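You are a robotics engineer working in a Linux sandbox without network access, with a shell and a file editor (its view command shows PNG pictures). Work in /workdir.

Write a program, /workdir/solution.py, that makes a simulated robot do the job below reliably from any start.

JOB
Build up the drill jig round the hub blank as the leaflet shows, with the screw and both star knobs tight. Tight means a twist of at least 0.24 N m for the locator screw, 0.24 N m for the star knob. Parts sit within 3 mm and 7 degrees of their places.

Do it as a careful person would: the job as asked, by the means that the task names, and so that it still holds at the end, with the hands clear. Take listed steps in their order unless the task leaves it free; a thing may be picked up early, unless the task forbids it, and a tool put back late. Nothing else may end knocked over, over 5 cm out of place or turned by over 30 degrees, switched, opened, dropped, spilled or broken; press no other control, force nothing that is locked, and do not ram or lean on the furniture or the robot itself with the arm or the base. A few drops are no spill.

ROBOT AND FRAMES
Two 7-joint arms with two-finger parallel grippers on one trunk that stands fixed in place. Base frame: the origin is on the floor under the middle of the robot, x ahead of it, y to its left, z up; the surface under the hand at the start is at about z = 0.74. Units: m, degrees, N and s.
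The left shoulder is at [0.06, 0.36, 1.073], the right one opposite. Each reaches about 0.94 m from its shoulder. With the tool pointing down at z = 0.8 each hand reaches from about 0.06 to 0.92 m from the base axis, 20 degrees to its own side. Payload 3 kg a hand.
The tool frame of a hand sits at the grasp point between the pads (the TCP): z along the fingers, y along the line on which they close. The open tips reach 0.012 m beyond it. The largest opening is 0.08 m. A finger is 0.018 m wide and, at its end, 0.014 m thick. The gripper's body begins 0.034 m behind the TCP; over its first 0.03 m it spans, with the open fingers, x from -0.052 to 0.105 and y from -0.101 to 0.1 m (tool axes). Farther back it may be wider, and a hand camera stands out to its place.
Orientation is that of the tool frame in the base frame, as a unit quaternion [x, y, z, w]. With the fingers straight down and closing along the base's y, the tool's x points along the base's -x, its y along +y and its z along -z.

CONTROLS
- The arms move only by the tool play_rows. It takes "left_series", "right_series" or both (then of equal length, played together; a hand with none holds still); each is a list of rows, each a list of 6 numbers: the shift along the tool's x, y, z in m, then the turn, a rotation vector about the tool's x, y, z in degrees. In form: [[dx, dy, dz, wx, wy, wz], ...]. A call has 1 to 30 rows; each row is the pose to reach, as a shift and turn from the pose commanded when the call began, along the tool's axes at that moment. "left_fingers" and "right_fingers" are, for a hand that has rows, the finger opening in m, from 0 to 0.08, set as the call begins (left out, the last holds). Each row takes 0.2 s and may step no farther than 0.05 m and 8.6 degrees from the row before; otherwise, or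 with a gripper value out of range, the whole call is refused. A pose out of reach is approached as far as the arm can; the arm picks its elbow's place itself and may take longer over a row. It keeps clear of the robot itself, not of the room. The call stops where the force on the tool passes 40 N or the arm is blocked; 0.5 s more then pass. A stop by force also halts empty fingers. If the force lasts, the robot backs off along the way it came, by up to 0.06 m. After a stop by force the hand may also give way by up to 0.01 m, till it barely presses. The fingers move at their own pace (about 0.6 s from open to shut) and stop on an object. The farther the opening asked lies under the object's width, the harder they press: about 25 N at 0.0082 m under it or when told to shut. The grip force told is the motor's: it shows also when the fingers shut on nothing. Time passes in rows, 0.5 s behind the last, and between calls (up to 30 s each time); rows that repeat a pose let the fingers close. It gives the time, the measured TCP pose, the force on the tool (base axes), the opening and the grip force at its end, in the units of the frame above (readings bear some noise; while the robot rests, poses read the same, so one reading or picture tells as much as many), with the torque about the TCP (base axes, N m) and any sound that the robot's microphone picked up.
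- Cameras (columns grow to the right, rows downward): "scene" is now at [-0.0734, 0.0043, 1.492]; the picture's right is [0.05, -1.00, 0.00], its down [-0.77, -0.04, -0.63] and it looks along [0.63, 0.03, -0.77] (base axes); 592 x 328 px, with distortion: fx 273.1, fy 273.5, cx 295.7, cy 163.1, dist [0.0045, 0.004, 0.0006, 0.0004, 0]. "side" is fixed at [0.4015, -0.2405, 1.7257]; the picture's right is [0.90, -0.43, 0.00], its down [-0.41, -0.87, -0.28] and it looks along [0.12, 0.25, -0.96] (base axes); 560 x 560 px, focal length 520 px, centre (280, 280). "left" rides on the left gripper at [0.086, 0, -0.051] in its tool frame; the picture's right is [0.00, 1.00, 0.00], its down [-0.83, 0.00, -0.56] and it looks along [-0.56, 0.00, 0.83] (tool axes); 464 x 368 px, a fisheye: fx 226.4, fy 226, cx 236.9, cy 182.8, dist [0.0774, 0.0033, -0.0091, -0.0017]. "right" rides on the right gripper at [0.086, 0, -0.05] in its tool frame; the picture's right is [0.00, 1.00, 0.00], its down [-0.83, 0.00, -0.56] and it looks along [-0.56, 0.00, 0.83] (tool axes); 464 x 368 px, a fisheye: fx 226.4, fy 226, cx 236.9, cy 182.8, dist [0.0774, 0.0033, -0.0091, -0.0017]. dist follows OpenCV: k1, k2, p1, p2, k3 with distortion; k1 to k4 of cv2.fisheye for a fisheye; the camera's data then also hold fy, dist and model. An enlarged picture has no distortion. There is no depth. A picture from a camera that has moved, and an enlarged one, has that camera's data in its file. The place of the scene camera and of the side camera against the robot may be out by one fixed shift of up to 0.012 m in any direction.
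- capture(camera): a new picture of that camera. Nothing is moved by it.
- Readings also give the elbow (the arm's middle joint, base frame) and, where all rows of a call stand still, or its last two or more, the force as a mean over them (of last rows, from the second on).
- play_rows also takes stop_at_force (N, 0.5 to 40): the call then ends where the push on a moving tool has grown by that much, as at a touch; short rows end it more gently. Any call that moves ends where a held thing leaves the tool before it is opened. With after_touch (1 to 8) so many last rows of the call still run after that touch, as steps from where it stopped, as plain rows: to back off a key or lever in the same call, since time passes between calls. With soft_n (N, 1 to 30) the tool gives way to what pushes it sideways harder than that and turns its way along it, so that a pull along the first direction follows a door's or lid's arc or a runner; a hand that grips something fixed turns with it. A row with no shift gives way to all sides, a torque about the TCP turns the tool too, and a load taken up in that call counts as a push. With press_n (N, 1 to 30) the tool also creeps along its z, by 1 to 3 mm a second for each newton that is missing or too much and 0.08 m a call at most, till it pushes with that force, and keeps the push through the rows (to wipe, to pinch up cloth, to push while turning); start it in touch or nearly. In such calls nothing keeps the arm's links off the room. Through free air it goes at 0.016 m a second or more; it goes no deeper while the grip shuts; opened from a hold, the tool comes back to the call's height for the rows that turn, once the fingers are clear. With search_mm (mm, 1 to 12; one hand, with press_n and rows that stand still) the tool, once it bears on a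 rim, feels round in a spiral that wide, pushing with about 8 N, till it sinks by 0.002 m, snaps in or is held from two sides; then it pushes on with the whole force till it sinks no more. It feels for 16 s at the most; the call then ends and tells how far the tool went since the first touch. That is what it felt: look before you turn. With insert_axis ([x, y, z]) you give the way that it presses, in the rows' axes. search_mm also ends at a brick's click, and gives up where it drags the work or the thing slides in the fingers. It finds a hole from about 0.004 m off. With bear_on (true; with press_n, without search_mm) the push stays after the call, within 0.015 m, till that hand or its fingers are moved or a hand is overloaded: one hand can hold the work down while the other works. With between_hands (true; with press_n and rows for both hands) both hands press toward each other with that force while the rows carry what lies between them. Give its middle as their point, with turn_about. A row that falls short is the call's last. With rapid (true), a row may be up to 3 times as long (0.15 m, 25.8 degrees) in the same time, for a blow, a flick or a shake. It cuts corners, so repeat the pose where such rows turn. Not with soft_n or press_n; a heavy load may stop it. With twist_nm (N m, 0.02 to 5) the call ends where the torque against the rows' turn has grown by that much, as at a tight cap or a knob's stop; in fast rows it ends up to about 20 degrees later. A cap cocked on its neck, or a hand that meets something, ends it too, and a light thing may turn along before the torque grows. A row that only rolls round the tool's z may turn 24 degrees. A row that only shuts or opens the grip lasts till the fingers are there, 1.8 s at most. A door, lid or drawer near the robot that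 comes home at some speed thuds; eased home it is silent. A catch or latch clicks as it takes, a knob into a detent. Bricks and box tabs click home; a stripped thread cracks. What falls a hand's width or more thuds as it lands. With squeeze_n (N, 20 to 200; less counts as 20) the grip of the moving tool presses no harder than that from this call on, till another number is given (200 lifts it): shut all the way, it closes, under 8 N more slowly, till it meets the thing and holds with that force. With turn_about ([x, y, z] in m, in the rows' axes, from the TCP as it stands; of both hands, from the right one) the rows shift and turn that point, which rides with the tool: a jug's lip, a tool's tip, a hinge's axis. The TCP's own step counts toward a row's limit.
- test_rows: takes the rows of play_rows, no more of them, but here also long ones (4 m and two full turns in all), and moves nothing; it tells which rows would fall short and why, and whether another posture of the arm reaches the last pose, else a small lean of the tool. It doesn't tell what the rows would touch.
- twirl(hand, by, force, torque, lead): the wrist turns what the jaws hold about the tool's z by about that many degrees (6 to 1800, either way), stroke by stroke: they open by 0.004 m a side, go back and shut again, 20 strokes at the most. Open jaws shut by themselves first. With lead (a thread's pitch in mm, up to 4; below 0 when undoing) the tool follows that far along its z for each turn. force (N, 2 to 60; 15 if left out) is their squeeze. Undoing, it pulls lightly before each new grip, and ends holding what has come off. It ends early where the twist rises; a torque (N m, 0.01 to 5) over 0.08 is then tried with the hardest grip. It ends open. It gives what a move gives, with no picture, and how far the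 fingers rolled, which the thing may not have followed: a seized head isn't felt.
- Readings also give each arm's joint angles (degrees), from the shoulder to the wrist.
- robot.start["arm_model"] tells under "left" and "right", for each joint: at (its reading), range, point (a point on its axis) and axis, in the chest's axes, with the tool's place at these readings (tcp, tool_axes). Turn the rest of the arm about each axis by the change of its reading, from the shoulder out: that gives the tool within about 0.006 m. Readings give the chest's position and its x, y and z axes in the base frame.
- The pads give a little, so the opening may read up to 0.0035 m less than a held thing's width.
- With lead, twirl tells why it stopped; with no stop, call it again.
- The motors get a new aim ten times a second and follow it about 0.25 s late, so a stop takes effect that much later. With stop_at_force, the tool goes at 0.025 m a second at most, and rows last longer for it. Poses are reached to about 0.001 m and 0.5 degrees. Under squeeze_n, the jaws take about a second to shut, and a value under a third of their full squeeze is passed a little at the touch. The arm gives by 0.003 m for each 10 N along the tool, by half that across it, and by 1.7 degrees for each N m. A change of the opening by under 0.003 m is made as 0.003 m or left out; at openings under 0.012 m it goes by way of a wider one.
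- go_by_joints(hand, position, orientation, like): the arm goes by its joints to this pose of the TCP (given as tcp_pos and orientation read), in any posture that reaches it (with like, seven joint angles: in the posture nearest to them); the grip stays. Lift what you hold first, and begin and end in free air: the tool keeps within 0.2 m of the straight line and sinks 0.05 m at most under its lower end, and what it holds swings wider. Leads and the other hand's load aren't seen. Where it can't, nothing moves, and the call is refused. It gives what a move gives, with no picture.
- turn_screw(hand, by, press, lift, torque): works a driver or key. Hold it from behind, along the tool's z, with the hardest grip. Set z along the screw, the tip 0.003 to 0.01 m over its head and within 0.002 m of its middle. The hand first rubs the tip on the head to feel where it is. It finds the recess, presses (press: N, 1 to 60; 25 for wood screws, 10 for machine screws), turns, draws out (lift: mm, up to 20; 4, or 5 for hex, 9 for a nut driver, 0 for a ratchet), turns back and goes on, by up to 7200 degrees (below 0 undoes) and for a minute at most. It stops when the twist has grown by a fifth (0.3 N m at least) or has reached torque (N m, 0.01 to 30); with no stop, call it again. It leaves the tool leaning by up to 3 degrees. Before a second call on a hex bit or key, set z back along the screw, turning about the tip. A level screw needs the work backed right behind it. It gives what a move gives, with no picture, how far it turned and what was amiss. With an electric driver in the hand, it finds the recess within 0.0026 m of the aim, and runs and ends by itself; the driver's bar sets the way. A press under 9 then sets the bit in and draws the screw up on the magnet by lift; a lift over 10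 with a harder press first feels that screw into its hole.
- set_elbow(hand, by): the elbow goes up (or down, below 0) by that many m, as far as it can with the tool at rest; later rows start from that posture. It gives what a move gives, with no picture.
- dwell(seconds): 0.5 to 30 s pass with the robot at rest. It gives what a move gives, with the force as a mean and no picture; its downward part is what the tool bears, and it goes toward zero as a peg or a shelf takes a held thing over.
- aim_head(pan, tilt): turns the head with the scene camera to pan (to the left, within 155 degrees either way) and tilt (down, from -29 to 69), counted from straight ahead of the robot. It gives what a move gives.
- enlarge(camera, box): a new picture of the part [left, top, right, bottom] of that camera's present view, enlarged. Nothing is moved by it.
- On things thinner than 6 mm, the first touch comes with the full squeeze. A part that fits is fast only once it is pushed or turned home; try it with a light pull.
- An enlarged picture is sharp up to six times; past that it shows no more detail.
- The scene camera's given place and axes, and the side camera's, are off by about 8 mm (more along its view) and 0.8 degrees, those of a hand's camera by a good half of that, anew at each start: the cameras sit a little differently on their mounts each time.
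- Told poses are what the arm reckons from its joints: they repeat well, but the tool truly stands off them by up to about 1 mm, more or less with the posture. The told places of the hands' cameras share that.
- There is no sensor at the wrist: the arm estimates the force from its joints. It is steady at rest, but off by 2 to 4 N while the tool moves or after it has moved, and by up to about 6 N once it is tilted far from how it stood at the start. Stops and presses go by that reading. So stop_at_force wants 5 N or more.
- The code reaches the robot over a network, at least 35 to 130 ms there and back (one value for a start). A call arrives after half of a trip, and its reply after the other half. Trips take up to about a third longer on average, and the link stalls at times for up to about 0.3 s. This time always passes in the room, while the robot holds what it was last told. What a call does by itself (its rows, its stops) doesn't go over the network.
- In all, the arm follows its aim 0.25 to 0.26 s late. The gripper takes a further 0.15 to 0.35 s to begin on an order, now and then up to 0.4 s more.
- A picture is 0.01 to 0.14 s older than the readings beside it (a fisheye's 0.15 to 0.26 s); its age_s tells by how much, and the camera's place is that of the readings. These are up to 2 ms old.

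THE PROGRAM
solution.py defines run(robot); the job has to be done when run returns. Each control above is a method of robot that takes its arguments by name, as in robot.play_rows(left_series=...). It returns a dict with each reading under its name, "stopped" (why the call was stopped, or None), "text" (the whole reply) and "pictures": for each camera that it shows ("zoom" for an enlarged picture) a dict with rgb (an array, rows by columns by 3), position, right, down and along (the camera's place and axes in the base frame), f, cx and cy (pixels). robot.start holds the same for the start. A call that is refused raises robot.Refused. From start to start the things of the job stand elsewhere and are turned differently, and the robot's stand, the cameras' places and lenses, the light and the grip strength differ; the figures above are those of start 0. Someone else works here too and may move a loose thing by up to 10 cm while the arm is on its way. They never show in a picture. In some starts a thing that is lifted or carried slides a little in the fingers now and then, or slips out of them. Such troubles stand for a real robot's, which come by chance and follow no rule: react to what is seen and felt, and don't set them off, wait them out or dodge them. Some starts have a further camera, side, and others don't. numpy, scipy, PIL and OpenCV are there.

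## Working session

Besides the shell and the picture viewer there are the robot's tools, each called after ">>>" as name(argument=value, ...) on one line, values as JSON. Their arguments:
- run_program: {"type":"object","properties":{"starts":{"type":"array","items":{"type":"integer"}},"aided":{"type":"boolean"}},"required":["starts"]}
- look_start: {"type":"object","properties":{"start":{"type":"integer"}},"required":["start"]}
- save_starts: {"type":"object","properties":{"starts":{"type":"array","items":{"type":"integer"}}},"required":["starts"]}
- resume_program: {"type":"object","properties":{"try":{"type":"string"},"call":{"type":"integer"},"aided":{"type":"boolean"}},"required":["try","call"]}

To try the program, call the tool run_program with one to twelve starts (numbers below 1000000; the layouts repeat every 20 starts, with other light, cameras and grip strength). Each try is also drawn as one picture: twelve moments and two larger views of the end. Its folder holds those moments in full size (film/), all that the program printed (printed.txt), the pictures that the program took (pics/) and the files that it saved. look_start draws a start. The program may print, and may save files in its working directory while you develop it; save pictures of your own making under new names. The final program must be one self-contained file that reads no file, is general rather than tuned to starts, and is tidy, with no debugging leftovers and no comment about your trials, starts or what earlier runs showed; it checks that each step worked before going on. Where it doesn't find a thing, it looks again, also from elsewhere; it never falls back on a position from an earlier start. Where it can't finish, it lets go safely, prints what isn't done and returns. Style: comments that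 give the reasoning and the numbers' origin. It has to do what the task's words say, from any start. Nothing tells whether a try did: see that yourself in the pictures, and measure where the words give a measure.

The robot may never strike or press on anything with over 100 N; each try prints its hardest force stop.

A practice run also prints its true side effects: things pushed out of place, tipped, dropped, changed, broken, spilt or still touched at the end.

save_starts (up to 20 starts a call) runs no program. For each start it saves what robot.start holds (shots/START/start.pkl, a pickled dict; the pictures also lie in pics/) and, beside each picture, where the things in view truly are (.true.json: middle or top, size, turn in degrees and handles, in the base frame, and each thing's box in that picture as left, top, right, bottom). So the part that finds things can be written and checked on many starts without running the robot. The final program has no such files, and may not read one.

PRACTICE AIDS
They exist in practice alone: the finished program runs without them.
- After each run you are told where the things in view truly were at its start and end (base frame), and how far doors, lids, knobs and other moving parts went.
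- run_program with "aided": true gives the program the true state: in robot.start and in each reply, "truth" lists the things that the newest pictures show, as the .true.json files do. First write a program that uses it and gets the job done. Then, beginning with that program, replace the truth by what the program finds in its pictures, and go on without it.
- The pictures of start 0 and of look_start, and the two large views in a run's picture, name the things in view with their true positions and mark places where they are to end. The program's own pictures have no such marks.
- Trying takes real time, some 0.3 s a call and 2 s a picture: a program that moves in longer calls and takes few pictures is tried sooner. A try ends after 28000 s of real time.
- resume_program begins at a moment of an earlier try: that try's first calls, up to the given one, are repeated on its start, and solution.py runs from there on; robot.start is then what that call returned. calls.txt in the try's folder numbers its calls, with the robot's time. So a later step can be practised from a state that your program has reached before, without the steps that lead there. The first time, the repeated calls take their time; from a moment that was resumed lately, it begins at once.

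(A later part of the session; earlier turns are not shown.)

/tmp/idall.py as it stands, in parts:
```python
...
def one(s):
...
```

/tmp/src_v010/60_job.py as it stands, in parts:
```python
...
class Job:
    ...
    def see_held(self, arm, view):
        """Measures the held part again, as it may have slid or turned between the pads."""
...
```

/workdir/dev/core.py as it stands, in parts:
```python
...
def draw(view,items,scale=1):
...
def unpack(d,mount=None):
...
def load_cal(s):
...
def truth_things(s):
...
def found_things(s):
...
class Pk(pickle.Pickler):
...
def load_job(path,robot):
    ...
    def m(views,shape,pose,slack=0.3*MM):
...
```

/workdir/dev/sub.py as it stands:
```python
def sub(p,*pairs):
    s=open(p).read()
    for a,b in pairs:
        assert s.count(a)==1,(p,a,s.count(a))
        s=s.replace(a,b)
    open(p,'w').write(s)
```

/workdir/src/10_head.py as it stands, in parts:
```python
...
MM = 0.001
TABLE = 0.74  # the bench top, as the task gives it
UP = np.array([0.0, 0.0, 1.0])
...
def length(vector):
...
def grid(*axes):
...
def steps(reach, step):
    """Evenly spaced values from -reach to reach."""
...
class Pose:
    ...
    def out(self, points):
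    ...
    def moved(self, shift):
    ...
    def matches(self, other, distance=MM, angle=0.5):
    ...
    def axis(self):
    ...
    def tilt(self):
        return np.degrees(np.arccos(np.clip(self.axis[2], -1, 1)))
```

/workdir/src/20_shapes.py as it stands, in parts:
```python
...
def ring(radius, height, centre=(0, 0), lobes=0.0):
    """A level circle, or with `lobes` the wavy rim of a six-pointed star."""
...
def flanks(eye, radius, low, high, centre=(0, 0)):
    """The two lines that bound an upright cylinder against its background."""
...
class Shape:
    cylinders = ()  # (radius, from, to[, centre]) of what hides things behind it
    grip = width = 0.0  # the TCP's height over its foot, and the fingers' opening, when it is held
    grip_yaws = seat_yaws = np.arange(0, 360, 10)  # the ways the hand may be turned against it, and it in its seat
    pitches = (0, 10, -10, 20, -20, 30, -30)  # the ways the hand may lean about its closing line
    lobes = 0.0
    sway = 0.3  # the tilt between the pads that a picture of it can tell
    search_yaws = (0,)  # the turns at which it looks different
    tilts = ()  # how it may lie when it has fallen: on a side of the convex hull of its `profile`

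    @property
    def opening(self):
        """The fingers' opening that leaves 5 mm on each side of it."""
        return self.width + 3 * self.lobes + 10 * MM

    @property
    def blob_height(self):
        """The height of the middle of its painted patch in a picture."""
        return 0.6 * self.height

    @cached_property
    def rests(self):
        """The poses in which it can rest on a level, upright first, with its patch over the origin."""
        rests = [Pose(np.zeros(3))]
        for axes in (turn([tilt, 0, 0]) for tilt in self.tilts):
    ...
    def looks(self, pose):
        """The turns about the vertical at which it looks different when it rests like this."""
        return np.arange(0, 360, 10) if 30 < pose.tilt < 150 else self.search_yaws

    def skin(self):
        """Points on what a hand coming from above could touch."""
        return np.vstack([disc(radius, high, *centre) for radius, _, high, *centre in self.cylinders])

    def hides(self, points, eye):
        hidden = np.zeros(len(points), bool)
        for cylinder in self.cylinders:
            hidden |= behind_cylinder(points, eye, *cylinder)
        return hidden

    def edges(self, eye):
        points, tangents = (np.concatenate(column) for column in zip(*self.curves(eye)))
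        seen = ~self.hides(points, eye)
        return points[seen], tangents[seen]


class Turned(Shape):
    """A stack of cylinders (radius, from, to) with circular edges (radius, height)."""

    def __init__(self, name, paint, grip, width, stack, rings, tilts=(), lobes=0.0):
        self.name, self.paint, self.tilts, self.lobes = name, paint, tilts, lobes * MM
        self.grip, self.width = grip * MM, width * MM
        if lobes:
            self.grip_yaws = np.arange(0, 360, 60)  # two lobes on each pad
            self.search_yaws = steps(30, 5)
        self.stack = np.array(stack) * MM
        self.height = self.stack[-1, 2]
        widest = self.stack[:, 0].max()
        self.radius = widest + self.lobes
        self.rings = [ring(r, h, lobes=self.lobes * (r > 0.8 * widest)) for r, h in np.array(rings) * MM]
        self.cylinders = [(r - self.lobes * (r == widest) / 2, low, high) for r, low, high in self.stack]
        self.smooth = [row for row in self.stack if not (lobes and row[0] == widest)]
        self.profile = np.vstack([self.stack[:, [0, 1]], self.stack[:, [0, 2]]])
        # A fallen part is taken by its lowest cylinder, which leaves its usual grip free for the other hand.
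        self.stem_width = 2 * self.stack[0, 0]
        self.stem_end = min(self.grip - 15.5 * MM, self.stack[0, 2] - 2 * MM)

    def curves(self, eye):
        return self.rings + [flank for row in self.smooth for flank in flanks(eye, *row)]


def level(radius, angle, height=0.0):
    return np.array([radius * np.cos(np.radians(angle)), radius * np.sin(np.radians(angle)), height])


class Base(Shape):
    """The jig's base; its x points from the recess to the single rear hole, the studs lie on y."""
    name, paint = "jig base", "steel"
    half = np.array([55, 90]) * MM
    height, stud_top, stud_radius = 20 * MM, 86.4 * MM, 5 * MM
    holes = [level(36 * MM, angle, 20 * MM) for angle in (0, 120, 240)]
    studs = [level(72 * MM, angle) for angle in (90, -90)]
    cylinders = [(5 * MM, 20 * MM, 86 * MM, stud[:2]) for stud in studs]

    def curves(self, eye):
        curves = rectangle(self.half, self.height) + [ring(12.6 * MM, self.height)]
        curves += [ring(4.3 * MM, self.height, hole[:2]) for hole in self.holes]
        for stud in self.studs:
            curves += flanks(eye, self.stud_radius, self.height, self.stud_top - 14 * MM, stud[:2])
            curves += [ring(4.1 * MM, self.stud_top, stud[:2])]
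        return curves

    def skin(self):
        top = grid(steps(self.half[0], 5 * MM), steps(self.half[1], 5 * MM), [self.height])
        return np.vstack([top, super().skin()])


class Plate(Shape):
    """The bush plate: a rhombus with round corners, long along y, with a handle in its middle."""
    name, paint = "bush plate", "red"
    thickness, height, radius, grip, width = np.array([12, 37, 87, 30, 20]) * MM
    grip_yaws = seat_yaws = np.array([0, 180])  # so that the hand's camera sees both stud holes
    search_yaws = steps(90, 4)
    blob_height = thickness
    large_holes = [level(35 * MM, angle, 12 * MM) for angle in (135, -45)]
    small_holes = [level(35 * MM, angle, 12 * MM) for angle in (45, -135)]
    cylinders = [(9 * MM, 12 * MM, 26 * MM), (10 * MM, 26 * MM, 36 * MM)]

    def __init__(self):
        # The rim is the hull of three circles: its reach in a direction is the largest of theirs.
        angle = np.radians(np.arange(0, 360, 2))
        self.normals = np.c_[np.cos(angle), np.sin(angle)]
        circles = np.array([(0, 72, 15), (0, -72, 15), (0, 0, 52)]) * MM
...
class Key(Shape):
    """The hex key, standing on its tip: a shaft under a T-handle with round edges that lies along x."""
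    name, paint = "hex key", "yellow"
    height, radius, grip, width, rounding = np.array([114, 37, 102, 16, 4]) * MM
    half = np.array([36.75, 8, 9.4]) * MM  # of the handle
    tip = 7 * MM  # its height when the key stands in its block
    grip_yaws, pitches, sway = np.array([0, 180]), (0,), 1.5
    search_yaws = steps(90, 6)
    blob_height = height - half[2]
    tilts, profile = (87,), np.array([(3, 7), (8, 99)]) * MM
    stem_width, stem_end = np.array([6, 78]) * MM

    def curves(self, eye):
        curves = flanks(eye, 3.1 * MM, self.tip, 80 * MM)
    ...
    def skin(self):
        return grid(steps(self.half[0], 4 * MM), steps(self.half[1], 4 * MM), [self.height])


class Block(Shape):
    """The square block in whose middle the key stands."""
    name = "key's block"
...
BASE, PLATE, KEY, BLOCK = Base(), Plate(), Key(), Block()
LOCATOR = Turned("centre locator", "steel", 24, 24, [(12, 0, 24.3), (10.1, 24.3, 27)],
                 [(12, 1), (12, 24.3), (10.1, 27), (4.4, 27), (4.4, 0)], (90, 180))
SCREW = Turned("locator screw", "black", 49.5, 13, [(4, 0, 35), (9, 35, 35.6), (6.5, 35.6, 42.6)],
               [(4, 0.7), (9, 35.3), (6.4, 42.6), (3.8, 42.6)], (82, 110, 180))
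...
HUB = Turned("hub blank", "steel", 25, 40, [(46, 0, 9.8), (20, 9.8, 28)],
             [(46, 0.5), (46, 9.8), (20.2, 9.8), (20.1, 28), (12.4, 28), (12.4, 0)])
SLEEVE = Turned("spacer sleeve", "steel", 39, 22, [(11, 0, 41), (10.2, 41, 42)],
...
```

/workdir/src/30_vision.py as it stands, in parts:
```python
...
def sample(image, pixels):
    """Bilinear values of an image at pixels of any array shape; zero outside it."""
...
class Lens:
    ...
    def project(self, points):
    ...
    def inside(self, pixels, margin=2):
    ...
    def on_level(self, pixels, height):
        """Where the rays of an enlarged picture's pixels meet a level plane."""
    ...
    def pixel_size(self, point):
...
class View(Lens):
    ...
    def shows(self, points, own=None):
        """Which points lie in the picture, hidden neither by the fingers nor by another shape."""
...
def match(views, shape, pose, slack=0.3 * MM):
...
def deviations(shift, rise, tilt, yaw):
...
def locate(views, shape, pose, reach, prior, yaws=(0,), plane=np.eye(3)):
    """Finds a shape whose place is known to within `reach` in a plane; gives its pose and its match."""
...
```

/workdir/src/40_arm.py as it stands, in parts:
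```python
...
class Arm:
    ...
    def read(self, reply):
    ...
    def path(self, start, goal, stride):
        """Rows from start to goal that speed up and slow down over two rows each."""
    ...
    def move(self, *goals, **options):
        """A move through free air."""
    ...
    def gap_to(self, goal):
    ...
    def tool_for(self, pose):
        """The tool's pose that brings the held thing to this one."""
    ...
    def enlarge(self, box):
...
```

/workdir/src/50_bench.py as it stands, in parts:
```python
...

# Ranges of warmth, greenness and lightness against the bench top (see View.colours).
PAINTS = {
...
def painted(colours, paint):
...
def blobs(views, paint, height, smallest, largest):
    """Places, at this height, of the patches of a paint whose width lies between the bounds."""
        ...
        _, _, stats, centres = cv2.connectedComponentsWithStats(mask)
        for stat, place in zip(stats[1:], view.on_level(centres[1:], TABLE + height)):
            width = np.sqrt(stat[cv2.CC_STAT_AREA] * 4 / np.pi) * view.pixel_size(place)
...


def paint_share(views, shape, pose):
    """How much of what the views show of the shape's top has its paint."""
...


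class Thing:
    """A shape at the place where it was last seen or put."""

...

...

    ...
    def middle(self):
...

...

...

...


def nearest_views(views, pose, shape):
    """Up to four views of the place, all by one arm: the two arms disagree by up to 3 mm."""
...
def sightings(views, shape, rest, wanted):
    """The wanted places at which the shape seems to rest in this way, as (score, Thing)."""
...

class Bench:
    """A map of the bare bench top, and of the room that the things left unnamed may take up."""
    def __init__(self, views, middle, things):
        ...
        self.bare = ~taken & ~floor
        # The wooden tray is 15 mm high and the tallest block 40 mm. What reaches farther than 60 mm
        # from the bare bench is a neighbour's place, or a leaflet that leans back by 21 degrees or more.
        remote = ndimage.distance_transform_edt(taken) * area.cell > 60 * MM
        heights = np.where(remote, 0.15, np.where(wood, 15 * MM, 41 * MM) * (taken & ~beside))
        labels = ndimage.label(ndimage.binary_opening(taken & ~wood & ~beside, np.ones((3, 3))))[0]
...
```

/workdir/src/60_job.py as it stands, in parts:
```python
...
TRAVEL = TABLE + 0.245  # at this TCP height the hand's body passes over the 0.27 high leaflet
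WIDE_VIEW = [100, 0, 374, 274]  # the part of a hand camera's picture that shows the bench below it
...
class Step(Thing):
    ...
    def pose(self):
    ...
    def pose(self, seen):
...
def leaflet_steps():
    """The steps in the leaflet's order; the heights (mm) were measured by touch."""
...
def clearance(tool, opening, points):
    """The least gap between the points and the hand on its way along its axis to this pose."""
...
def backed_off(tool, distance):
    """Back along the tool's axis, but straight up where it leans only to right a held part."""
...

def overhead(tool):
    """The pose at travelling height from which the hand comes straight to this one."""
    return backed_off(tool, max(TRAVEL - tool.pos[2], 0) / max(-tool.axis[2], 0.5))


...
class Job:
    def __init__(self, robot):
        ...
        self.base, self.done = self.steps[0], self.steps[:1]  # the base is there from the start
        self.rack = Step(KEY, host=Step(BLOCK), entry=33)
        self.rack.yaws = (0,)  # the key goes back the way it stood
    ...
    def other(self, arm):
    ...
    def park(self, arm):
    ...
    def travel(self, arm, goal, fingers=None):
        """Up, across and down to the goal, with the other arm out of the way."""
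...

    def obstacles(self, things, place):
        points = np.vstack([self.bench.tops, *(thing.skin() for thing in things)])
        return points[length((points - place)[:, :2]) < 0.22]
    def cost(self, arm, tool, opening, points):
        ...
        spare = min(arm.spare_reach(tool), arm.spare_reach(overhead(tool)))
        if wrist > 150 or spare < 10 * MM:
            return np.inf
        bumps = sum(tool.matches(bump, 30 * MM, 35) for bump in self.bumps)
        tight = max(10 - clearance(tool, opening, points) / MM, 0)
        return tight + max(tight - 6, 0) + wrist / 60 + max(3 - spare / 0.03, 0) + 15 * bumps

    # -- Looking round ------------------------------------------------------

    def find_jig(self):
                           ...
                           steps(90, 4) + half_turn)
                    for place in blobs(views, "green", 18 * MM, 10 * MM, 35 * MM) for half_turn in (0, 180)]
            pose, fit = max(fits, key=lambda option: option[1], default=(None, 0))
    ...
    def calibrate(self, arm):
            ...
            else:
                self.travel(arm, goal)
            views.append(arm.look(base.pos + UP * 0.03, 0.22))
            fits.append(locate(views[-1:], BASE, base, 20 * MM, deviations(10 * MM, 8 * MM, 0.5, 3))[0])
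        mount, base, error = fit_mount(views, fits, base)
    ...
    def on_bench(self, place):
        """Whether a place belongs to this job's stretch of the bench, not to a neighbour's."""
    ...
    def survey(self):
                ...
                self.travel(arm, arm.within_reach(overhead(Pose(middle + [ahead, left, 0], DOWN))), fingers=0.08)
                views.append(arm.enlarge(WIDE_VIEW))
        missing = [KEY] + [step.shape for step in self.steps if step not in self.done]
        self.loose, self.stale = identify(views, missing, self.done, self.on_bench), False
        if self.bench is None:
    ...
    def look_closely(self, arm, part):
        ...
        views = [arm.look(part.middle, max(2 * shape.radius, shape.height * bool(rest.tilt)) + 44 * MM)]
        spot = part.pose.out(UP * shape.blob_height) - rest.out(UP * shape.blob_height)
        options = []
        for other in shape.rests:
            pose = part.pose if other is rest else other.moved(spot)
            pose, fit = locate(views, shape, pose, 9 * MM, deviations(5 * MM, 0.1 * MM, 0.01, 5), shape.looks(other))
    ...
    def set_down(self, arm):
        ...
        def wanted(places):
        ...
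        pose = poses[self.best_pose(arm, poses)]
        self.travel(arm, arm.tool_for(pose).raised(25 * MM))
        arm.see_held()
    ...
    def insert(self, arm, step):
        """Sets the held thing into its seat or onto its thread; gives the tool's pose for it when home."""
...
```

View /tmp/m.png

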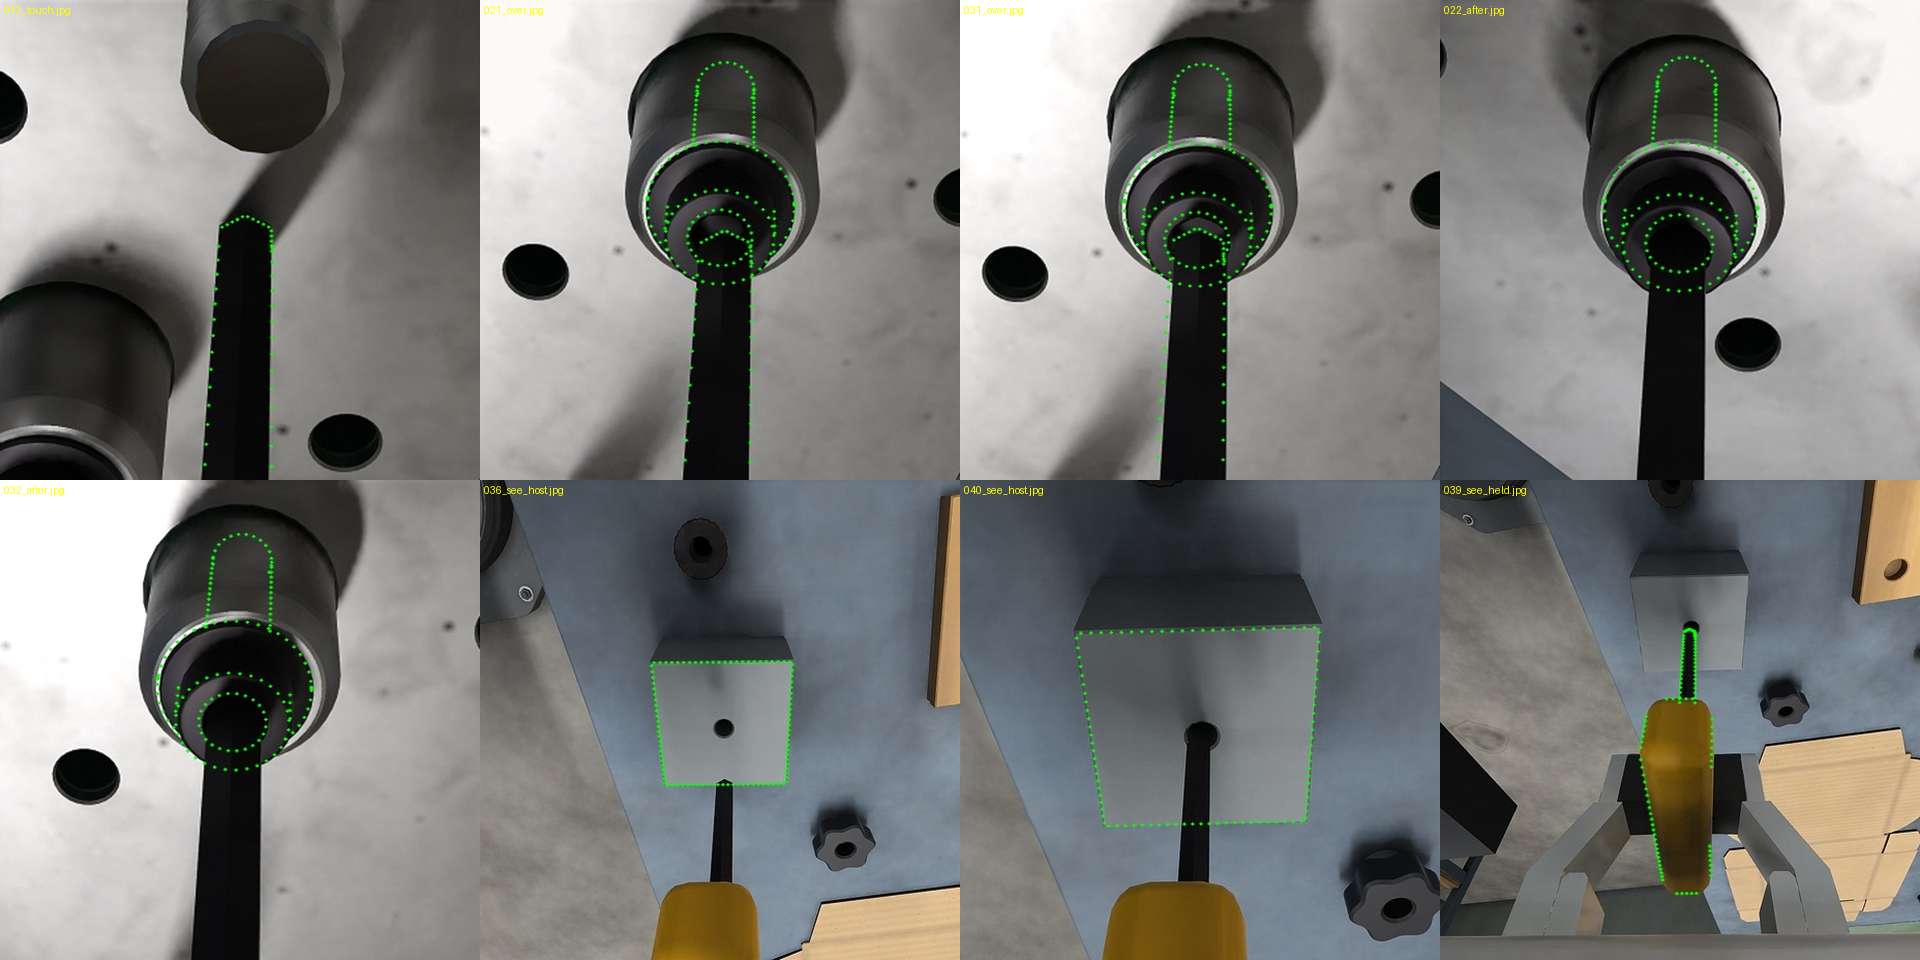

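```bash
cd /workdir; sed -i 's/tip = 7 \* MM/tip = 7.5 * MM/; s/np.array(\[(3, 7), (8, 99)\])/np.array([(3, 7.5), (8, 99)])/' src/20_shapes.py; sed -i 's/entry=33)/entry=32.5)/' src/60_job.py; ls runs/012_start316/*.pkl; cat > /tmp/t.py <<'EOF'
exec(open('/workdir/dev/core.py').read())
import time
job=load_job('/workdir/runs/012_start316/state/114.pkl',None)
ims=[]
for f in sorted(glob.glob('/workdir/runs/012_start316/survey*.pkl'))[2:]:
    V=[unpack(d) for d in pickle.load(open(f,'rb'))]
    others=[t for t in job.loose+job.done if t.shape is not SCREW]
    vac=lambda p: job.on_bench(p) and all(t.gap_to(p)>6*MM for t in others)
    for rest in SCREW.rests:
        t0=time.time(); S=sorted(sightings(V,SCREW,rest,vac),key=lambda o:-o[0])
        print(round(rest.tilt),len(S),round(time.time()-t0,1),[(round(float(s),2),t.middle.round(3).tolist()) for s,t in S[:4]])
        if rest.tilt<100:
            t=S[0][1]; v=nearest_views(V,t.pose,SCREW)[0]; im=draw(v,[t],2); c=(v.project(t.middle)*2).astype(int)
            im=cv2.copyMakeBorder(im,200,200,200,200,0); ims.append(im[c[1]+50:c[1]+350,c[0]+50:c[0]+350])
cv2.imwrite('/tmp/m.png',np.hstack(ims)[...,::-1])
EOF
python3 /tmp/t.py
```

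```text
runs/012_start316/survey014.pkl
runs/012_start316/survey020.pkl
runs/012_start316/survey042.pkl
runs/012_start316/survey046.pkl
runs/012_start316/survey050.pkl
0 59 4.1 [(0.3, [0.754, -0.117, 0.762]), (0.29, [0.753, -0.116, 0.762]), (0.22, [0.539, -0.166, 0.763]), (0.21, [0.765, -0.025, 0.76])]
82 43 12.4 [(0.19, [0.487, 0.324, 0.748]), (0.13, [0.508, 0.324, 0.747]), (0.12, [0.505, 0.324, 0.748]), (0.11, [0.517, 0.324, 0.748])]
110 46 12.7 [(0.24, [0.467, 0.225, 0.752]), (0.22, [0.488, 0.328, 0.755]), (0.19, [0.747, 0.242, 0.752]), (0.18, [0.745, 0.24, 0.754])]
180 56 3.3 [(0.2, [0.456, 0.217, 0.762]), (0.2, [0.456, 0.218, 0.764]), (0.2, [0.456, 0.218, 0.764]), (0.19, [0.454, 0.215, 0.762])]
0 53 3.8 [(0.28, [0.755, -0.12, 0.761]), (0.28, [0.755, -0.12, 0.761]), (0.25, [0.763, -0.026, 0.761]), (0.25, [0.76, -0.026, 0.763])]
82 43 12.1 [(0.14, [0.734, 0.017, 0.746]), (0.14, [0.494, 0.333, 0.749]), (0.13, [0.751, 0.239, 0.748]), (0.12, [0.494, 0.331, 0.748])]
110 45 12.4 [(0.23, [0.467, 0.222, 0.752]), (0.2, [0.724, -0.012, 0.752]), (0.19, [0.725, -0.01, 0.751]), (0.18, [0.746, 0.239, 0.753])]
180 60 3.1 [(0.27, [0.455, 0.218, 0.764]), (0.27, [0.455, 0.218, 0.764]), (0.27, [0.455, 0.218, 0.764]), (0.27, [0.455, 0.218, 0.764])]
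0 73 4.5 [(0.3, [0.755, -0.117, 0.762]), (0.27, [0.835, 0.104, 0.761]), (0.24, [0.758, -0.117, 0.76]), (0.2, [0.766, -0.025, 0.76])]
82 47 12.8 [(0.22, [0.488, 0.323, 0.748]), (0.22, [0.488, 0.323, 0.748]), (0.16, [0.299, 0.022, 0.745]), (0.16, [0.271, 0.242, 0.748])]
110 47 11.9 [(0.35, [0.468, 0.224, 0.752]), (0.35, [0.468, 0.224, 0.752]), (0.21, [0.744, 0.243, 0.753]), (0.21, [0.745, 0.243, 0.752])]
180 69 3.3 [(0.24, [0.454, 0.218, 0.761]), (0.23, [0.454, 0.218, 0.761]), (0.23, [0.455, 0.218, 0.765]), (0.23, [0.455, 0.218, 0.765])]
```

View /tmp/m.png

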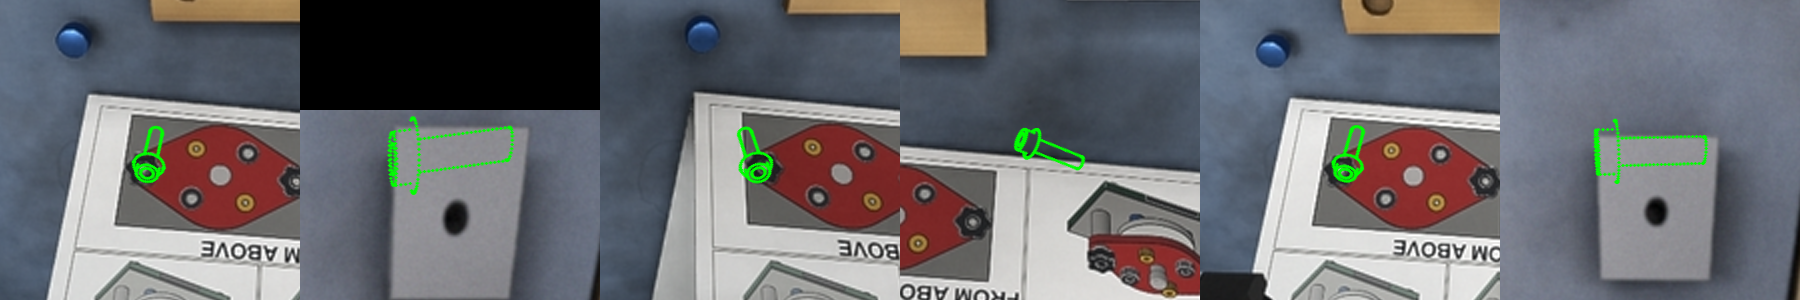

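```bash
cd /workdir; cat > /tmp/e.py <<'EOF'
import sys; sys.path.insert(0,'/workdir/dev')
from sub import sub
sub('/workdir/src/10_head.py',("""        return np.degrees(np.arccos(np.clip(self.axis[2], -1, 1)))
""","""        return np.degrees(np.arccos(np.clip(self.axis[2], -1, 1)))

    @property
    def lying(self):
        return 30 < self.tilt < 150
"""))
sub('/workdir/src/20_shapes.py',
("""        return np.arange(0, 360, 10) if 30 < pose.tilt < 150 else self.search_yaws
""","""        return np.arange(0, 360, 10) if pose.lying else self.search_yaws
"""),
("""    lobes = 0.0
    sway""","""    lobes = 0.0
    deck = 0.0  # the height of a flat that is large enough for a dropped part to stay on
    sway"""),
("""        \"\"\"Points on what a hand coming from above could touch.\"\"\"
""","""        \"\"\"Points on what faces upwards when it stands.\"\"\"
"""),
("""    def __init__(self, name, paint, grip, width, stack, rings, tilts=(), lobes=0.0):
        self.name, self.paint, self.tilts, self.lobes = name, paint, tilts, lobes * MM
        self.grip, self.width = grip * MM, width * MM
""","""    def __init__(self, name, paint, grip, width, stack, rings, tilts=(), lobes=0.0, deck=0.0):
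        self.name, self.paint, self.tilts = name, paint, tilts
        self.grip, self.width, self.lobes, self.deck = np.array([grip, width, lobes, deck]) * MM
"""),
("""        return self.rings + [flank for row in self.smooth for flank in flanks(eye, *row)]
""","""        return self.rings + [flank for row in self.smooth for flank in flanks(eye, *row)]

    def back(self):
        \"\"\"Points on what faces upwards when it lies.\"\"\"
        return np.array([level(radius, angle, height) for radius, low, high in self.stack
                         for angle in (45, 90, 135) for height in np.arange(low, high, 2 * MM)])
"""),
("""    height, stud_top, stud_radius = 20 * MM, 86.4 * MM, 5 * MM
""","""    height, deck, stud_top, stud_radius = np.array([20, 20, 86.4, 5]) * MM
"""),
("""    blob_height = thickness
""","""    blob_height = deck = thickness
"""),
("""        return grid(steps(self.half[0], 4 * MM), steps(self.half[1], 4 * MM), [self.height])
""","""        return grid(steps(self.half[0], 4 * MM), steps(self.half[1], 4 * MM), [self.height])

    def back(self):
        return grid(steps(self.half[0], 4 * MM), [self.half[1]], self.blob_height + steps(6 * MM, 3 * MM))
"""),
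("(12.4, 28), (12.4, 0)])","(12.4, 28), (12.4, 0)], deck=9.8)"),
)
s=open('/workdir/src/50_bench.py').read()
a=s.index("def paint_share"); b=s.index("class Thing")
s=s[:a]+'''def paint_share(views, paint, points, own=None):
    """How many of the points that the views show have this paint."""
    hits = [painted(sample(view.colours, view.project(points)), paint)[view.shows(points, own)] for view in views]
    return np.concatenate(hits).sum() / max(sum(map(len, hits)), 10)


'''+s[b:]
a=s.index("    def skin(self):\n        return self.pose.out"); b=s.index("class Bench")
s=s[:a]+'''    def skin(self):
        return self.pose.out(self.shape.back() if self.pose.lying else self.shape.skin())

    def gap_to(self, point, floor=0):
        """How far the point is, seen from above, from what of the thing rises over a level."""
        skin = self.skin()
        return length((skin - point)[skin[:, 2] > floor + 3 * MM, :2]).min(initial=1.0)


def nearest_views(views, pose, shape):
    """Up to four views of the place, all by one arm: the two arms disagree by up to 3 mm."""
    views = [view for view in views if view.shows(pose.out([UP * shape.height / 2, UP * shape.height])).all()]
    views.sort(key=lambda view: view.pixel_size(pose.pos))
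    return max(([view for view in views[:5] if view.side == side][:4] for side in ("left", "right")), key=len)


def sightings(views, shape, rest, floor, wanted):
    """Where the shape seems to rest in this way on a floor (level, paint, thing or None), as (score, Thing)."""
    height, ground, owner = floor
    if owner and ground == shape.paint:  # steel on steel makes no patch, so every place is tried
        places = owner.pose.out(grid(steps(0.06, 20 * MM), steps(0.08, 20 * MM), [0]))
    else:
        places = blobs(views, shape.paint, height + rest.out(UP * shape.blob_height)[2],
                       0.8 * shape.radius, 4.5 * shape.radius)
    around = ring(max(shape.radius, shape.blob_height * rest.lying) + 8 * MM, 0)[0]
    for place in places:
        place = np.r_[place[:2], height]
        part = Thing(shape, rest.moved(place))
        seeing = nearest_views(views, part.pose, shape)
        if not seeing or not wanted(place) or owner and owner.gap_to(place) > 5 * MM:
            continue
        # The leaflet's drawings look like parts, but they have no such floor round them.
        setting = min(paint_share(seeing, ground, place + around) / 0.3, 1)
        if setting > 0.4:
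            part.pose = locate(seeing, shape, part.pose, 12 * MM, deviations(5 * MM, 2 * MM, 0.01, 10),
                               shape.looks(rest))[0]
            colour = min(paint_share(seeing, shape.paint, part.skin(), shape) / 0.6, 1)
            yield match(seeing, shape, part.pose, 0.7 * MM) * colour * setting, part


def identify(views, missing, known, inside):
    """Finds the missing shapes: the best sightings that no other thing explains."""
    def vacant(place):
        return inside(place) and all(thing.gap_to(place, place[2]) > 6 * MM for thing in [*known, *found])

    found, missing = [], list(missing)
    # Large things go first, since their bores and knobs look like small parts.
    for large in (True, False):
        options, bench = [], [(TABLE, "bench", None)]
        raised = [(TABLE + TRAY, "wood", None)] + [(thing.pose.pos[2] + thing.shape.deck, thing.shape.paint, thing)
                                                   for thing in [*known, *found] if thing.shape.deck]
        # What does not plainly stand on the bench may have fallen over, or onto something.
        for rests, floors, least in ((slice(1), bench, 0.5), (slice(1, None), bench, 0.5), (slice(None), raised, 0.3)):
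            for shape in dict.fromkeys(shape for shape in missing if (shape.radius > 30 * MM) == large):
                for rest, floor in itertools.product(shape.rests[rests], floors):
                    options += sightings(views, shape, rest, floor, vacant)
            for score, thing in sorted(options, key=lambda option: -option[0]):
                if score > least and thing.shape in missing and vacant(thing.foot):
                    found.append(thing)
                    missing.remove(thing.shape)
    return found


'''+s[b:]
open('/workdir/src/50_bench.py','w').write(s)
sub('/workdir/src/50_bench.py',
("""    def skin(self):
        return self.pose.out(self.shape.back()""","""    @property
    def foot(self):
        \"\"\"The point of the floor under its painted patch.\"\"\"
        return self.pose.out(UP * self.shape.blob_height) - self.rest.out(UP * self.shape.blob_height)

    def skin(self):
        return self.pose.out(self.shape.back()"""),
("view.on_level(centres[1:], TABLE + height)","view.on_level(centres[1:], height)"),
("# Ranges of warmth","TRAY = 15 * MM  # the height of the wooden tray beside the jig\n# Ranges of warmth"),
("""        # The wooden tray is 15 mm high and the tallest block 40 mm. What reaches farther than 60 mm
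        # from the bare bench is a neighbour's place, or a leaflet that leans back by 21 degrees or more.
""","""        # The tallest block is 40 mm high. What reaches farther than 60 mm from the bare
        # bench is a neighbour's place, or a leaflet that leans back by 21 degrees or more.
"""),
("np.where(wood, 15 * MM, 41 * MM)","np.where(wood, TRAY, 41 * MM)"))
sub('/workdir/src/60_job.py',
('blobs(views, "green", 18 * MM,','blobs(views, "green", TABLE + 18 * MM,'),
("""        spot = part.pose.out(UP * shape.blob_height) - rest.out(UP * shape.blob_height)
""",""),("other.moved(spot)","other.moved(part.foot)"),
("""                views.append(arm.enlarge(WIDE_VIEW))
        missing""","""                views.append(arm.enlarge(WIDE_VIEW))
                views[-1].blockers = self.done[1:]
        missing"""),
("""def overhead(tool):
    \"\"\"The pose at travelling height from which the hand comes straight to this one.\"\"\"
    return backed_off(tool, max(TRAVEL - tool.pos[2], 0) / max(-tool.axis[2], 0.5))
""","""def overhead(tool, height=TRAVEL):
    \"\"\"The pose at travelling height from which the hand comes straight to this one.\"\"\"
    return backed_off(tool, max(height - tool.pos[2], 0) / max(-tool.axis[2], 0.5))
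"""),
("""    def obstacles(self, things, place):
""","""    def carry(self, arm, goal):
        \"\"\"Travels slowly and low, so that a part that slips out does not bounce or roll far.\"\"\"
        self.park(self.other(arm))
        lowest = TABLE + KEY.height + 12 * MM + arm.held.pose.pos[2]  # the key is the job's tallest thing
        for height in np.linspace(lowest, TRAVEL, 4):
            ends = overhead(arm.aim, height), overhead(goal, height)
            if all(clearance(tool, 0.05, self.bench.tops) > 20 * MM for tool in arm.path(*ends, 20 * MM)):
                break
        arm.move(*ends, goal, stride=25 * MM, rest=1)

    def obstacles(self, things, place):
"""),
("""        self.travel(arm, arm.tool_for(pose).raised(25 * MM))""","""        self.carry(arm, arm.tool_for(pose).raised(25 * MM))"""),
("""            else:
                self.travel(arm, goal)
            arm.see_held()""","""            else:
                self.carry(arm, goal)
            arm.see_held()"""),
("""        if wrist > 150 or spare < 10 * MM:
            return np.inf
        bumps = sum(tool.matches(bump, 30 * MM, 35) for bump in self.bumps)
        tight = max(10 - clearance(tool, opening, points) / MM, 0)
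""","""        if wrist > 150 or spare < 10 * MM:
            return np.inf
        tight = max(10 - clearance(tool, opening, points) / MM, 0)
        if tight > 10 and clearance(backed_off(tool, 70 * MM), opening, points) < 0:
            return np.inf  # up to there the hand moves fast, and not by feel
        bumps = sum(tool.matches(bump, 30 * MM, 35) for bump in self.bumps)
"""))
EOF
python3 /tmp/e.py; cat /tmp/idall.py; cat > /tmp/t.py <<'EOF'
exec(open('/workdir/dev/core.py').read())
import time
job=load_job('/workdir/runs/012_start316/state/114.pkl',None)
s0=sightings
def sightings(v,sh,r,f,w):
    S=sorted(s0(v,sh,r,f,w),key=lambda o:-o[0])
    if sh is SCREW: print('  ',round(r.tilt),round(f[0],3),len(S),[(round(float(s),2),t.middle.round(3).tolist()) for s,t in S[:3]])
    return S
for f in sorted(glob.glob('/workdir/runs/012_start316/survey*.pkl'))[2:]:
    V=[unpack(d) for d in pickle.load(open(f,'rb'))]
    for v in V: v.blockers=job.done[1:]
    t0=time.time(); F=identify(V,[KEY]+[s.shape for s in job.steps[2:]],job.done,job.on_bench)
    print(len(F),round(time.time()-t0),[(t.middle.round(3).tolist(),round(t.pose.tilt)) for t in F if t.shape is SCREW])
EOF
python3 /tmp/t.py
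```

```text
exec(open('/workdir/dev/core.py').read())
import time
from multiprocessing import Pool
ALL=[KEY,LOCATOR,SCREW,BUTTON,BUTTON,BUTTON,HUB,SLEEVE,SLEEVE,PLATE,KNOB,KNOB,LARGE_BUSH,LARGE_BUSH,SMALL_BUSH,SMALL_BUSH]
def one(s):
    V,jig=load_cal(s); V=[v for v in V if 'survey' in v.tag or 'wide' in v.tag] or V
    t=time.time()
    inside=lambda p:-0.35<(p-jig.pos)[0]<0.27 and -0.48<(p-jig.pos)[1]<0.4
    F=identify(V,ALL,[Thing(BASE,jig)],inside)
    T=truth_things(s); out=[]
    for f in F:
        d=min([length((f.middle-x.pose.pos)[:2]) for x in T if x.shape is f.shape],default=0)
        if f.score<0.55 or f.pose.tilt>5 or d>5*MM: out.append((f.shape.name,round(f.score,2),round(f.pose.tilt),round(d/MM,1)))
    return s,len(V),len(F),round(time.time()-t),out
if __name__=='__main__':
    V,_=load_cal(0); print([v.tag for v in V])
    with Pool(4) as p:
        for r in p.imap(one,range(20)): print(str(r).replace('np.float64',''))
    print(np.array([load_cal(s)[1].pos for s in range(20)]).round(3).T)
   0 0.74 128 [(0.35, [0.54, -0.17, 0.761]), (0.34, [0.538, -0.169, 0.764]), (0.34, [0.538, -0.169, 0.764])]
   82 0.74 92 [(0.59, [0.469, 0.224, 0.746]), (0.21, [0.487, 0.324, 0.748]), (0.19, [0.474, 0.226, 0.745])]
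   110 0.74 93 [(0.29, [0.488, 0.328, 0.755]), (0.28, [0.467, 0.225, 0.752]), (0.25, [0.467, 0.222, 0.753])]
   180 0.74 92 [(0.2, [0.456, 0.217, 0.762]), (0.2, [0.456, 0.218, 0.764]), (0.2, [0.456, 0.218, 0.764])]
15 65 [([0.469, 0.224, 0.746], 82)]
   0 0.74 113 [(0.4, [0.54, -0.169, 0.762]), (0.4, [0.539, -0.17, 0.762]), (0.39, [0.539, -0.17, 0.762])]
   82 0.74 87 [(0.58, [0.469, 0.223, 0.746]), (0.17, [0.494, 0.331, 0.748]), (0.16, [0.494, 0.333, 0.749])]
   110 0.74 84 [(0.28, [0.467, 0.222, 0.752]), (0.26, [0.488, 0.33, 0.755]), (0.24, [0.471, 0.223, 0.752])]
   180 0.74 84 [(0.27, [0.455, 0.218, 0.764]), (0.27, [0.455, 0.218, 0.764]), (0.27, [0.455, 0.218, 0.764])]
15 64 [([0.469, 0.223, 0.746], 82)]
   0 0.74 132 [(0.36, [0.54, -0.169, 0.762]), (0.36, [0.54, -0.169, 0.762]), (0.35, [0.539, -0.17, 0.762])]
   82 0.74 90 [(0.57, [0.469, 0.224, 0.746]), (0.25, [0.488, 0.323, 0.748]), (0.25, [0.488, 0.323, 0.748])]
   110 0.74 95 [(0.32, [0.468, 0.225, 0.752]), (0.32, [0.468, 0.224, 0.752]), (0.32, [0.468, 0.224, 0.752])]
   180 0.74 98 [(0.24, [0.454, 0.218, 0.761]), (0.23, [0.454, 0.218, 0.761]), (0.23, [0.455, 0.218, 0.765])]
15 76 [([0.469, 0.224, 0.746], 82)]
```

```bash
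cd /workdir; cat > dev/idall.py <<'EOF'
exec(open('/workdir/dev/core.py').read())
import time
from multiprocessing import Pool
cv2.setNumThreads(1)
ALL=[KEY]+[s.shape for s in leaflet_steps()[1:]]
s0=sightings
def sightings(*a):
    for sc,t in s0(*a):
        t.score=float(sc); yield sc,t
def one(s):
    V,jig=load_cal(s); V=[v for v in V if 'survey' in v.tag or 'wide' in v.tag] or V
    t=time.time()
    inside=lambda p:-0.35<(p-jig.pos)[0]<0.27 and -0.48<(p-jig.pos)[1]<0.4
    F=identify(V,ALL,[Thing(BASE,jig)],inside)
    T=truth_things(s); out=[]
    for f in F:
        d=min([length((f.middle-x.pose.pos)[:2]) for x in T if x.shape is f.shape],default=0)
        if f.score<0.56 or f.pose.tilt>5 or d>5*MM: out.append((f.shape.name,round(f.score,2),round(f.pose.tilt),round(d/MM,1),round(f.foot[2],3)))
    return s,len(V),len(F),round(time.time()-t),out
if __name__=='__main__':
    with Pool(2) as p:
        for r in p.imap(one,[int(a) for a in sys.argv[1:]] or range(20)): print(str(r).replace('np.float64',''),flush=True)
EOF
OMP_NUM_THREADS=1 OPENBLAS_NUM_THREADS=1 timeout 570 python3 dev/idall.py
```

```text
(0, 12, 16, 23, [])
(1, 12, 16, 22, [('hex key', 0.55, 0, 0.0, (0.739))])
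(2, 12, 16, 23, [('hex key', 0.51, 0, 0.0, (0.74))])
(3, 12, 16, 94, [('bush plate', 0.54, 0, (1.9), (0.738)), ('hub blank', 0.49, 0, (4.2), (0.738)), ('hex key', 0.47, 0, 0.0, (0.741)), ('large drill bush', 0.53, 0, (2.5), (0.74)), ('locator screw', 0.52, 0, (3.3), (0.739)), ('spacer sleeve', 0.43, 0, (4.2), (0.737)), ('centre locator', 0.41, 0, (4.6), (0.739))])
(4, 12, 16, 21, [('hex key', 0.37, 0, 0.0, (0.741))])
(5, 12, 16, 27, [('hub blank', 0.54, 0, (1.0), (0.738)), ('locator screw', 0.55, 0, (3.8), (0.74)), ('small drill bush', 0.44, 0, (1.6), (0.738))])
(6, 12, 16, 22, [('hex key', 0.39, 0, 0.0, (0.741))])
(7, 12, 16, 25, [('hex key', 0.56, 0, 0.0, (0.739))])
(8, 12, 16, 22, [])
(9, 12, 16, 24, [('spacer sleeve', 0.54, 0, (1.6), (0.739))])
(10, 12, 16, 26, [('hex key', 0.56, 0, 0.0, (0.739))])
(11, 12, 16, 25, [('hex key', 0.51, 0, 0.0, (0.739))])
(12, 12, 16, 61, [('rest button', 0.59, 60, (6.7), (0.738)), ('centre locator', 0.43, 0, (0.2), (0.739))])
(13, 12, 16, 23, [('hex key', 0.52, 0, 0.0, (0.74))])
(14, 12, 16, 56, [('large drill bush', 0.56, 0, (0.9), (0.74)), ('centre locator', 0.5, 0, (0.9), (0.739))])
(15, 12, 16, 21, [('spacer sleeve', 0.55, 0, (0.5), (0.741))])
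(16, 12, 16, 21, [])
(17, 12, 16, 24, [('hex key', 0.55, 0, 0.0, (0.739))])
(18, 12, 16, 60, [('hex key', 0.47, 0, 0.0, (0.739)), ('star knob', 0.48, 0, (1.6), (0.74))])
(19, 12, 16, 21, [])
```

```bash
cd /workdir; cat > /tmp/t.py <<'EOF'
exec(open('/workdir/dev/core.py').read())
for s in range(20):
    V,jig=load_cal(s); V=[v for v in V if 'survey' in v.tag or 'wide' in v.tag] or V
    out=[]
    for t in found_things(s):
        sv=nearest_views(V,t.pose,t.shape)
        out.append((round(float(paint_share(sv,'bench',t.foot+ring(t.shape.radius+8*MM,0)[0])),2),t.shape.name))
    print(s,sorted(out)[:3])
EOF
python3 /tmp/t.py
```

```text
0 [(0.66, 'hex key'), (0.73, 'small drill bush'), (0.78, 'hub blank')]
1 [(0.63, 'small drill bush'), (0.66, 'hex key'), (0.74, 'small drill bush')]
2 [(0.54, 'spacer sleeve'), (0.61, 'hex key'), (0.7, 'centre locator')]
3 [(0.6, 'hex key'), (0.66, 'hub blank'), (0.7, 'small drill bush')]
4 [(0.6, 'small drill bush'), (0.69, 'star knob'), (0.72, 'hex key')]
5 [(0.61, 'hex key'), (0.61, 'small drill bush'), (0.72, 'small drill bush')]
6 [(0.51, 'bush plate'), (0.6, 'small drill bush'), (0.71, 'hex key')]
7 [(0.53, 'bush plate'), (0.6, 'small drill bush'), (0.66, 'hex key')]
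8 [(0.58, 'small drill bush'), (0.64, 'hex key'), (0.71, 'small drill bush')]
9 [(0.65, 'hex key'), (0.68, 'small drill bush'), (0.69, 'large drill bush')]
10 [(0.5, 'small drill bush'), (0.58, 'small drill bush'), (0.65, 'hex key')]
11 [(0.65, 'hex key'), (0.65, 'small drill bush'), (0.68, 'small drill bush')]
12 [(0.03, 'rest button'), (0.56, 'small drill bush'), (0.69, 'rest button')]
13 [(0.66, 'bush plate'), (0.66, 'hex key'), (0.71, 'hub blank')]
14 [(0.53, 'hex key'), (0.54, 'hub blank'), (0.71, 'large drill bush')]
15 [(0.64, 'hex key'), (0.7, 'small drill bush'), (0.74, 'bush plate')]
16 [(0.58, 'hub blank'), (0.68, 'hex key'), (0.72, 'star knob')]
17 [(0.61, 'hex key'), (0.72, 'locator screw'), (0.76, 'small drill bush')]
18 [(0.49, 'hub blank'), (0.63, 'hex key'), (0.64, 'rest button')]
19 [(0.61, 'hex key'), (0.62, 'hub blank'), (0.72, 'small drill bush')]
```

```bash
cd /workdir; cat > /tmp/t.py <<'EOF'
exec(open('/workdir/dev/core.py').read())
ims=[]
for s,sh in ((4,KEY),(6,KEY),(3,LOCATOR),(12,LOCATOR)):
    V,jig=load_cal(s); V=[v for v in V if 'survey' in v.tag or 'wide' in v.tag] or V
    t0=[t for t in found_things(s) if t.shape is sh][0]
    sc,t=max(sightings(V,sh,sh.rests[0],(TABLE,'bench',None),lambda p:length((p-t0.middle)[:2])<0.03),key=lambda o:o[0])
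    sv=nearest_views(V,t.pose,sh); print(s,sc,[(v.side,round(match([v],sh,t.pose,0.7*MM),2),round(paint_share([v],sh.paint,t.skin(),sh),2)) for v in sv])
    row=[]
    for v in (sv*4)[:4]:
        im=draw(v,[t],2); c=(v.project(t.middle)*2).astype(int)
        im=cv2.copyMakeBorder(im,200,200,200,200,0); row.append(im[c[1]+30:c[1]+370,c[0]+30:c[0]+370])
    ims.append(np.hstack(row))
cv2.imwrite('/tmp/m.png',np.vstack(ims)[...,::-1])
EOF
python3 /tmp/t.py | sed 's/np.float64//g'
```

```text
4 0.37016274579679365 [('right', (0.46), (0.71))]
6 0.3861627636158062 [('right', (0.45), (0.75))]
3 0.4059399141631499 [('left', (0.42), (0.73)), ('left', (0.53), (0.71)), ('left', (0.29), (0.56)), ('left', (0.38), (0.63))]
12 0.4281245942849016 [('left', (0.61), (0.23)), ('left', (0.7), (0.08)), ('left', (0.62), (0.7)), ('left', (0.6), (0.61))]
```

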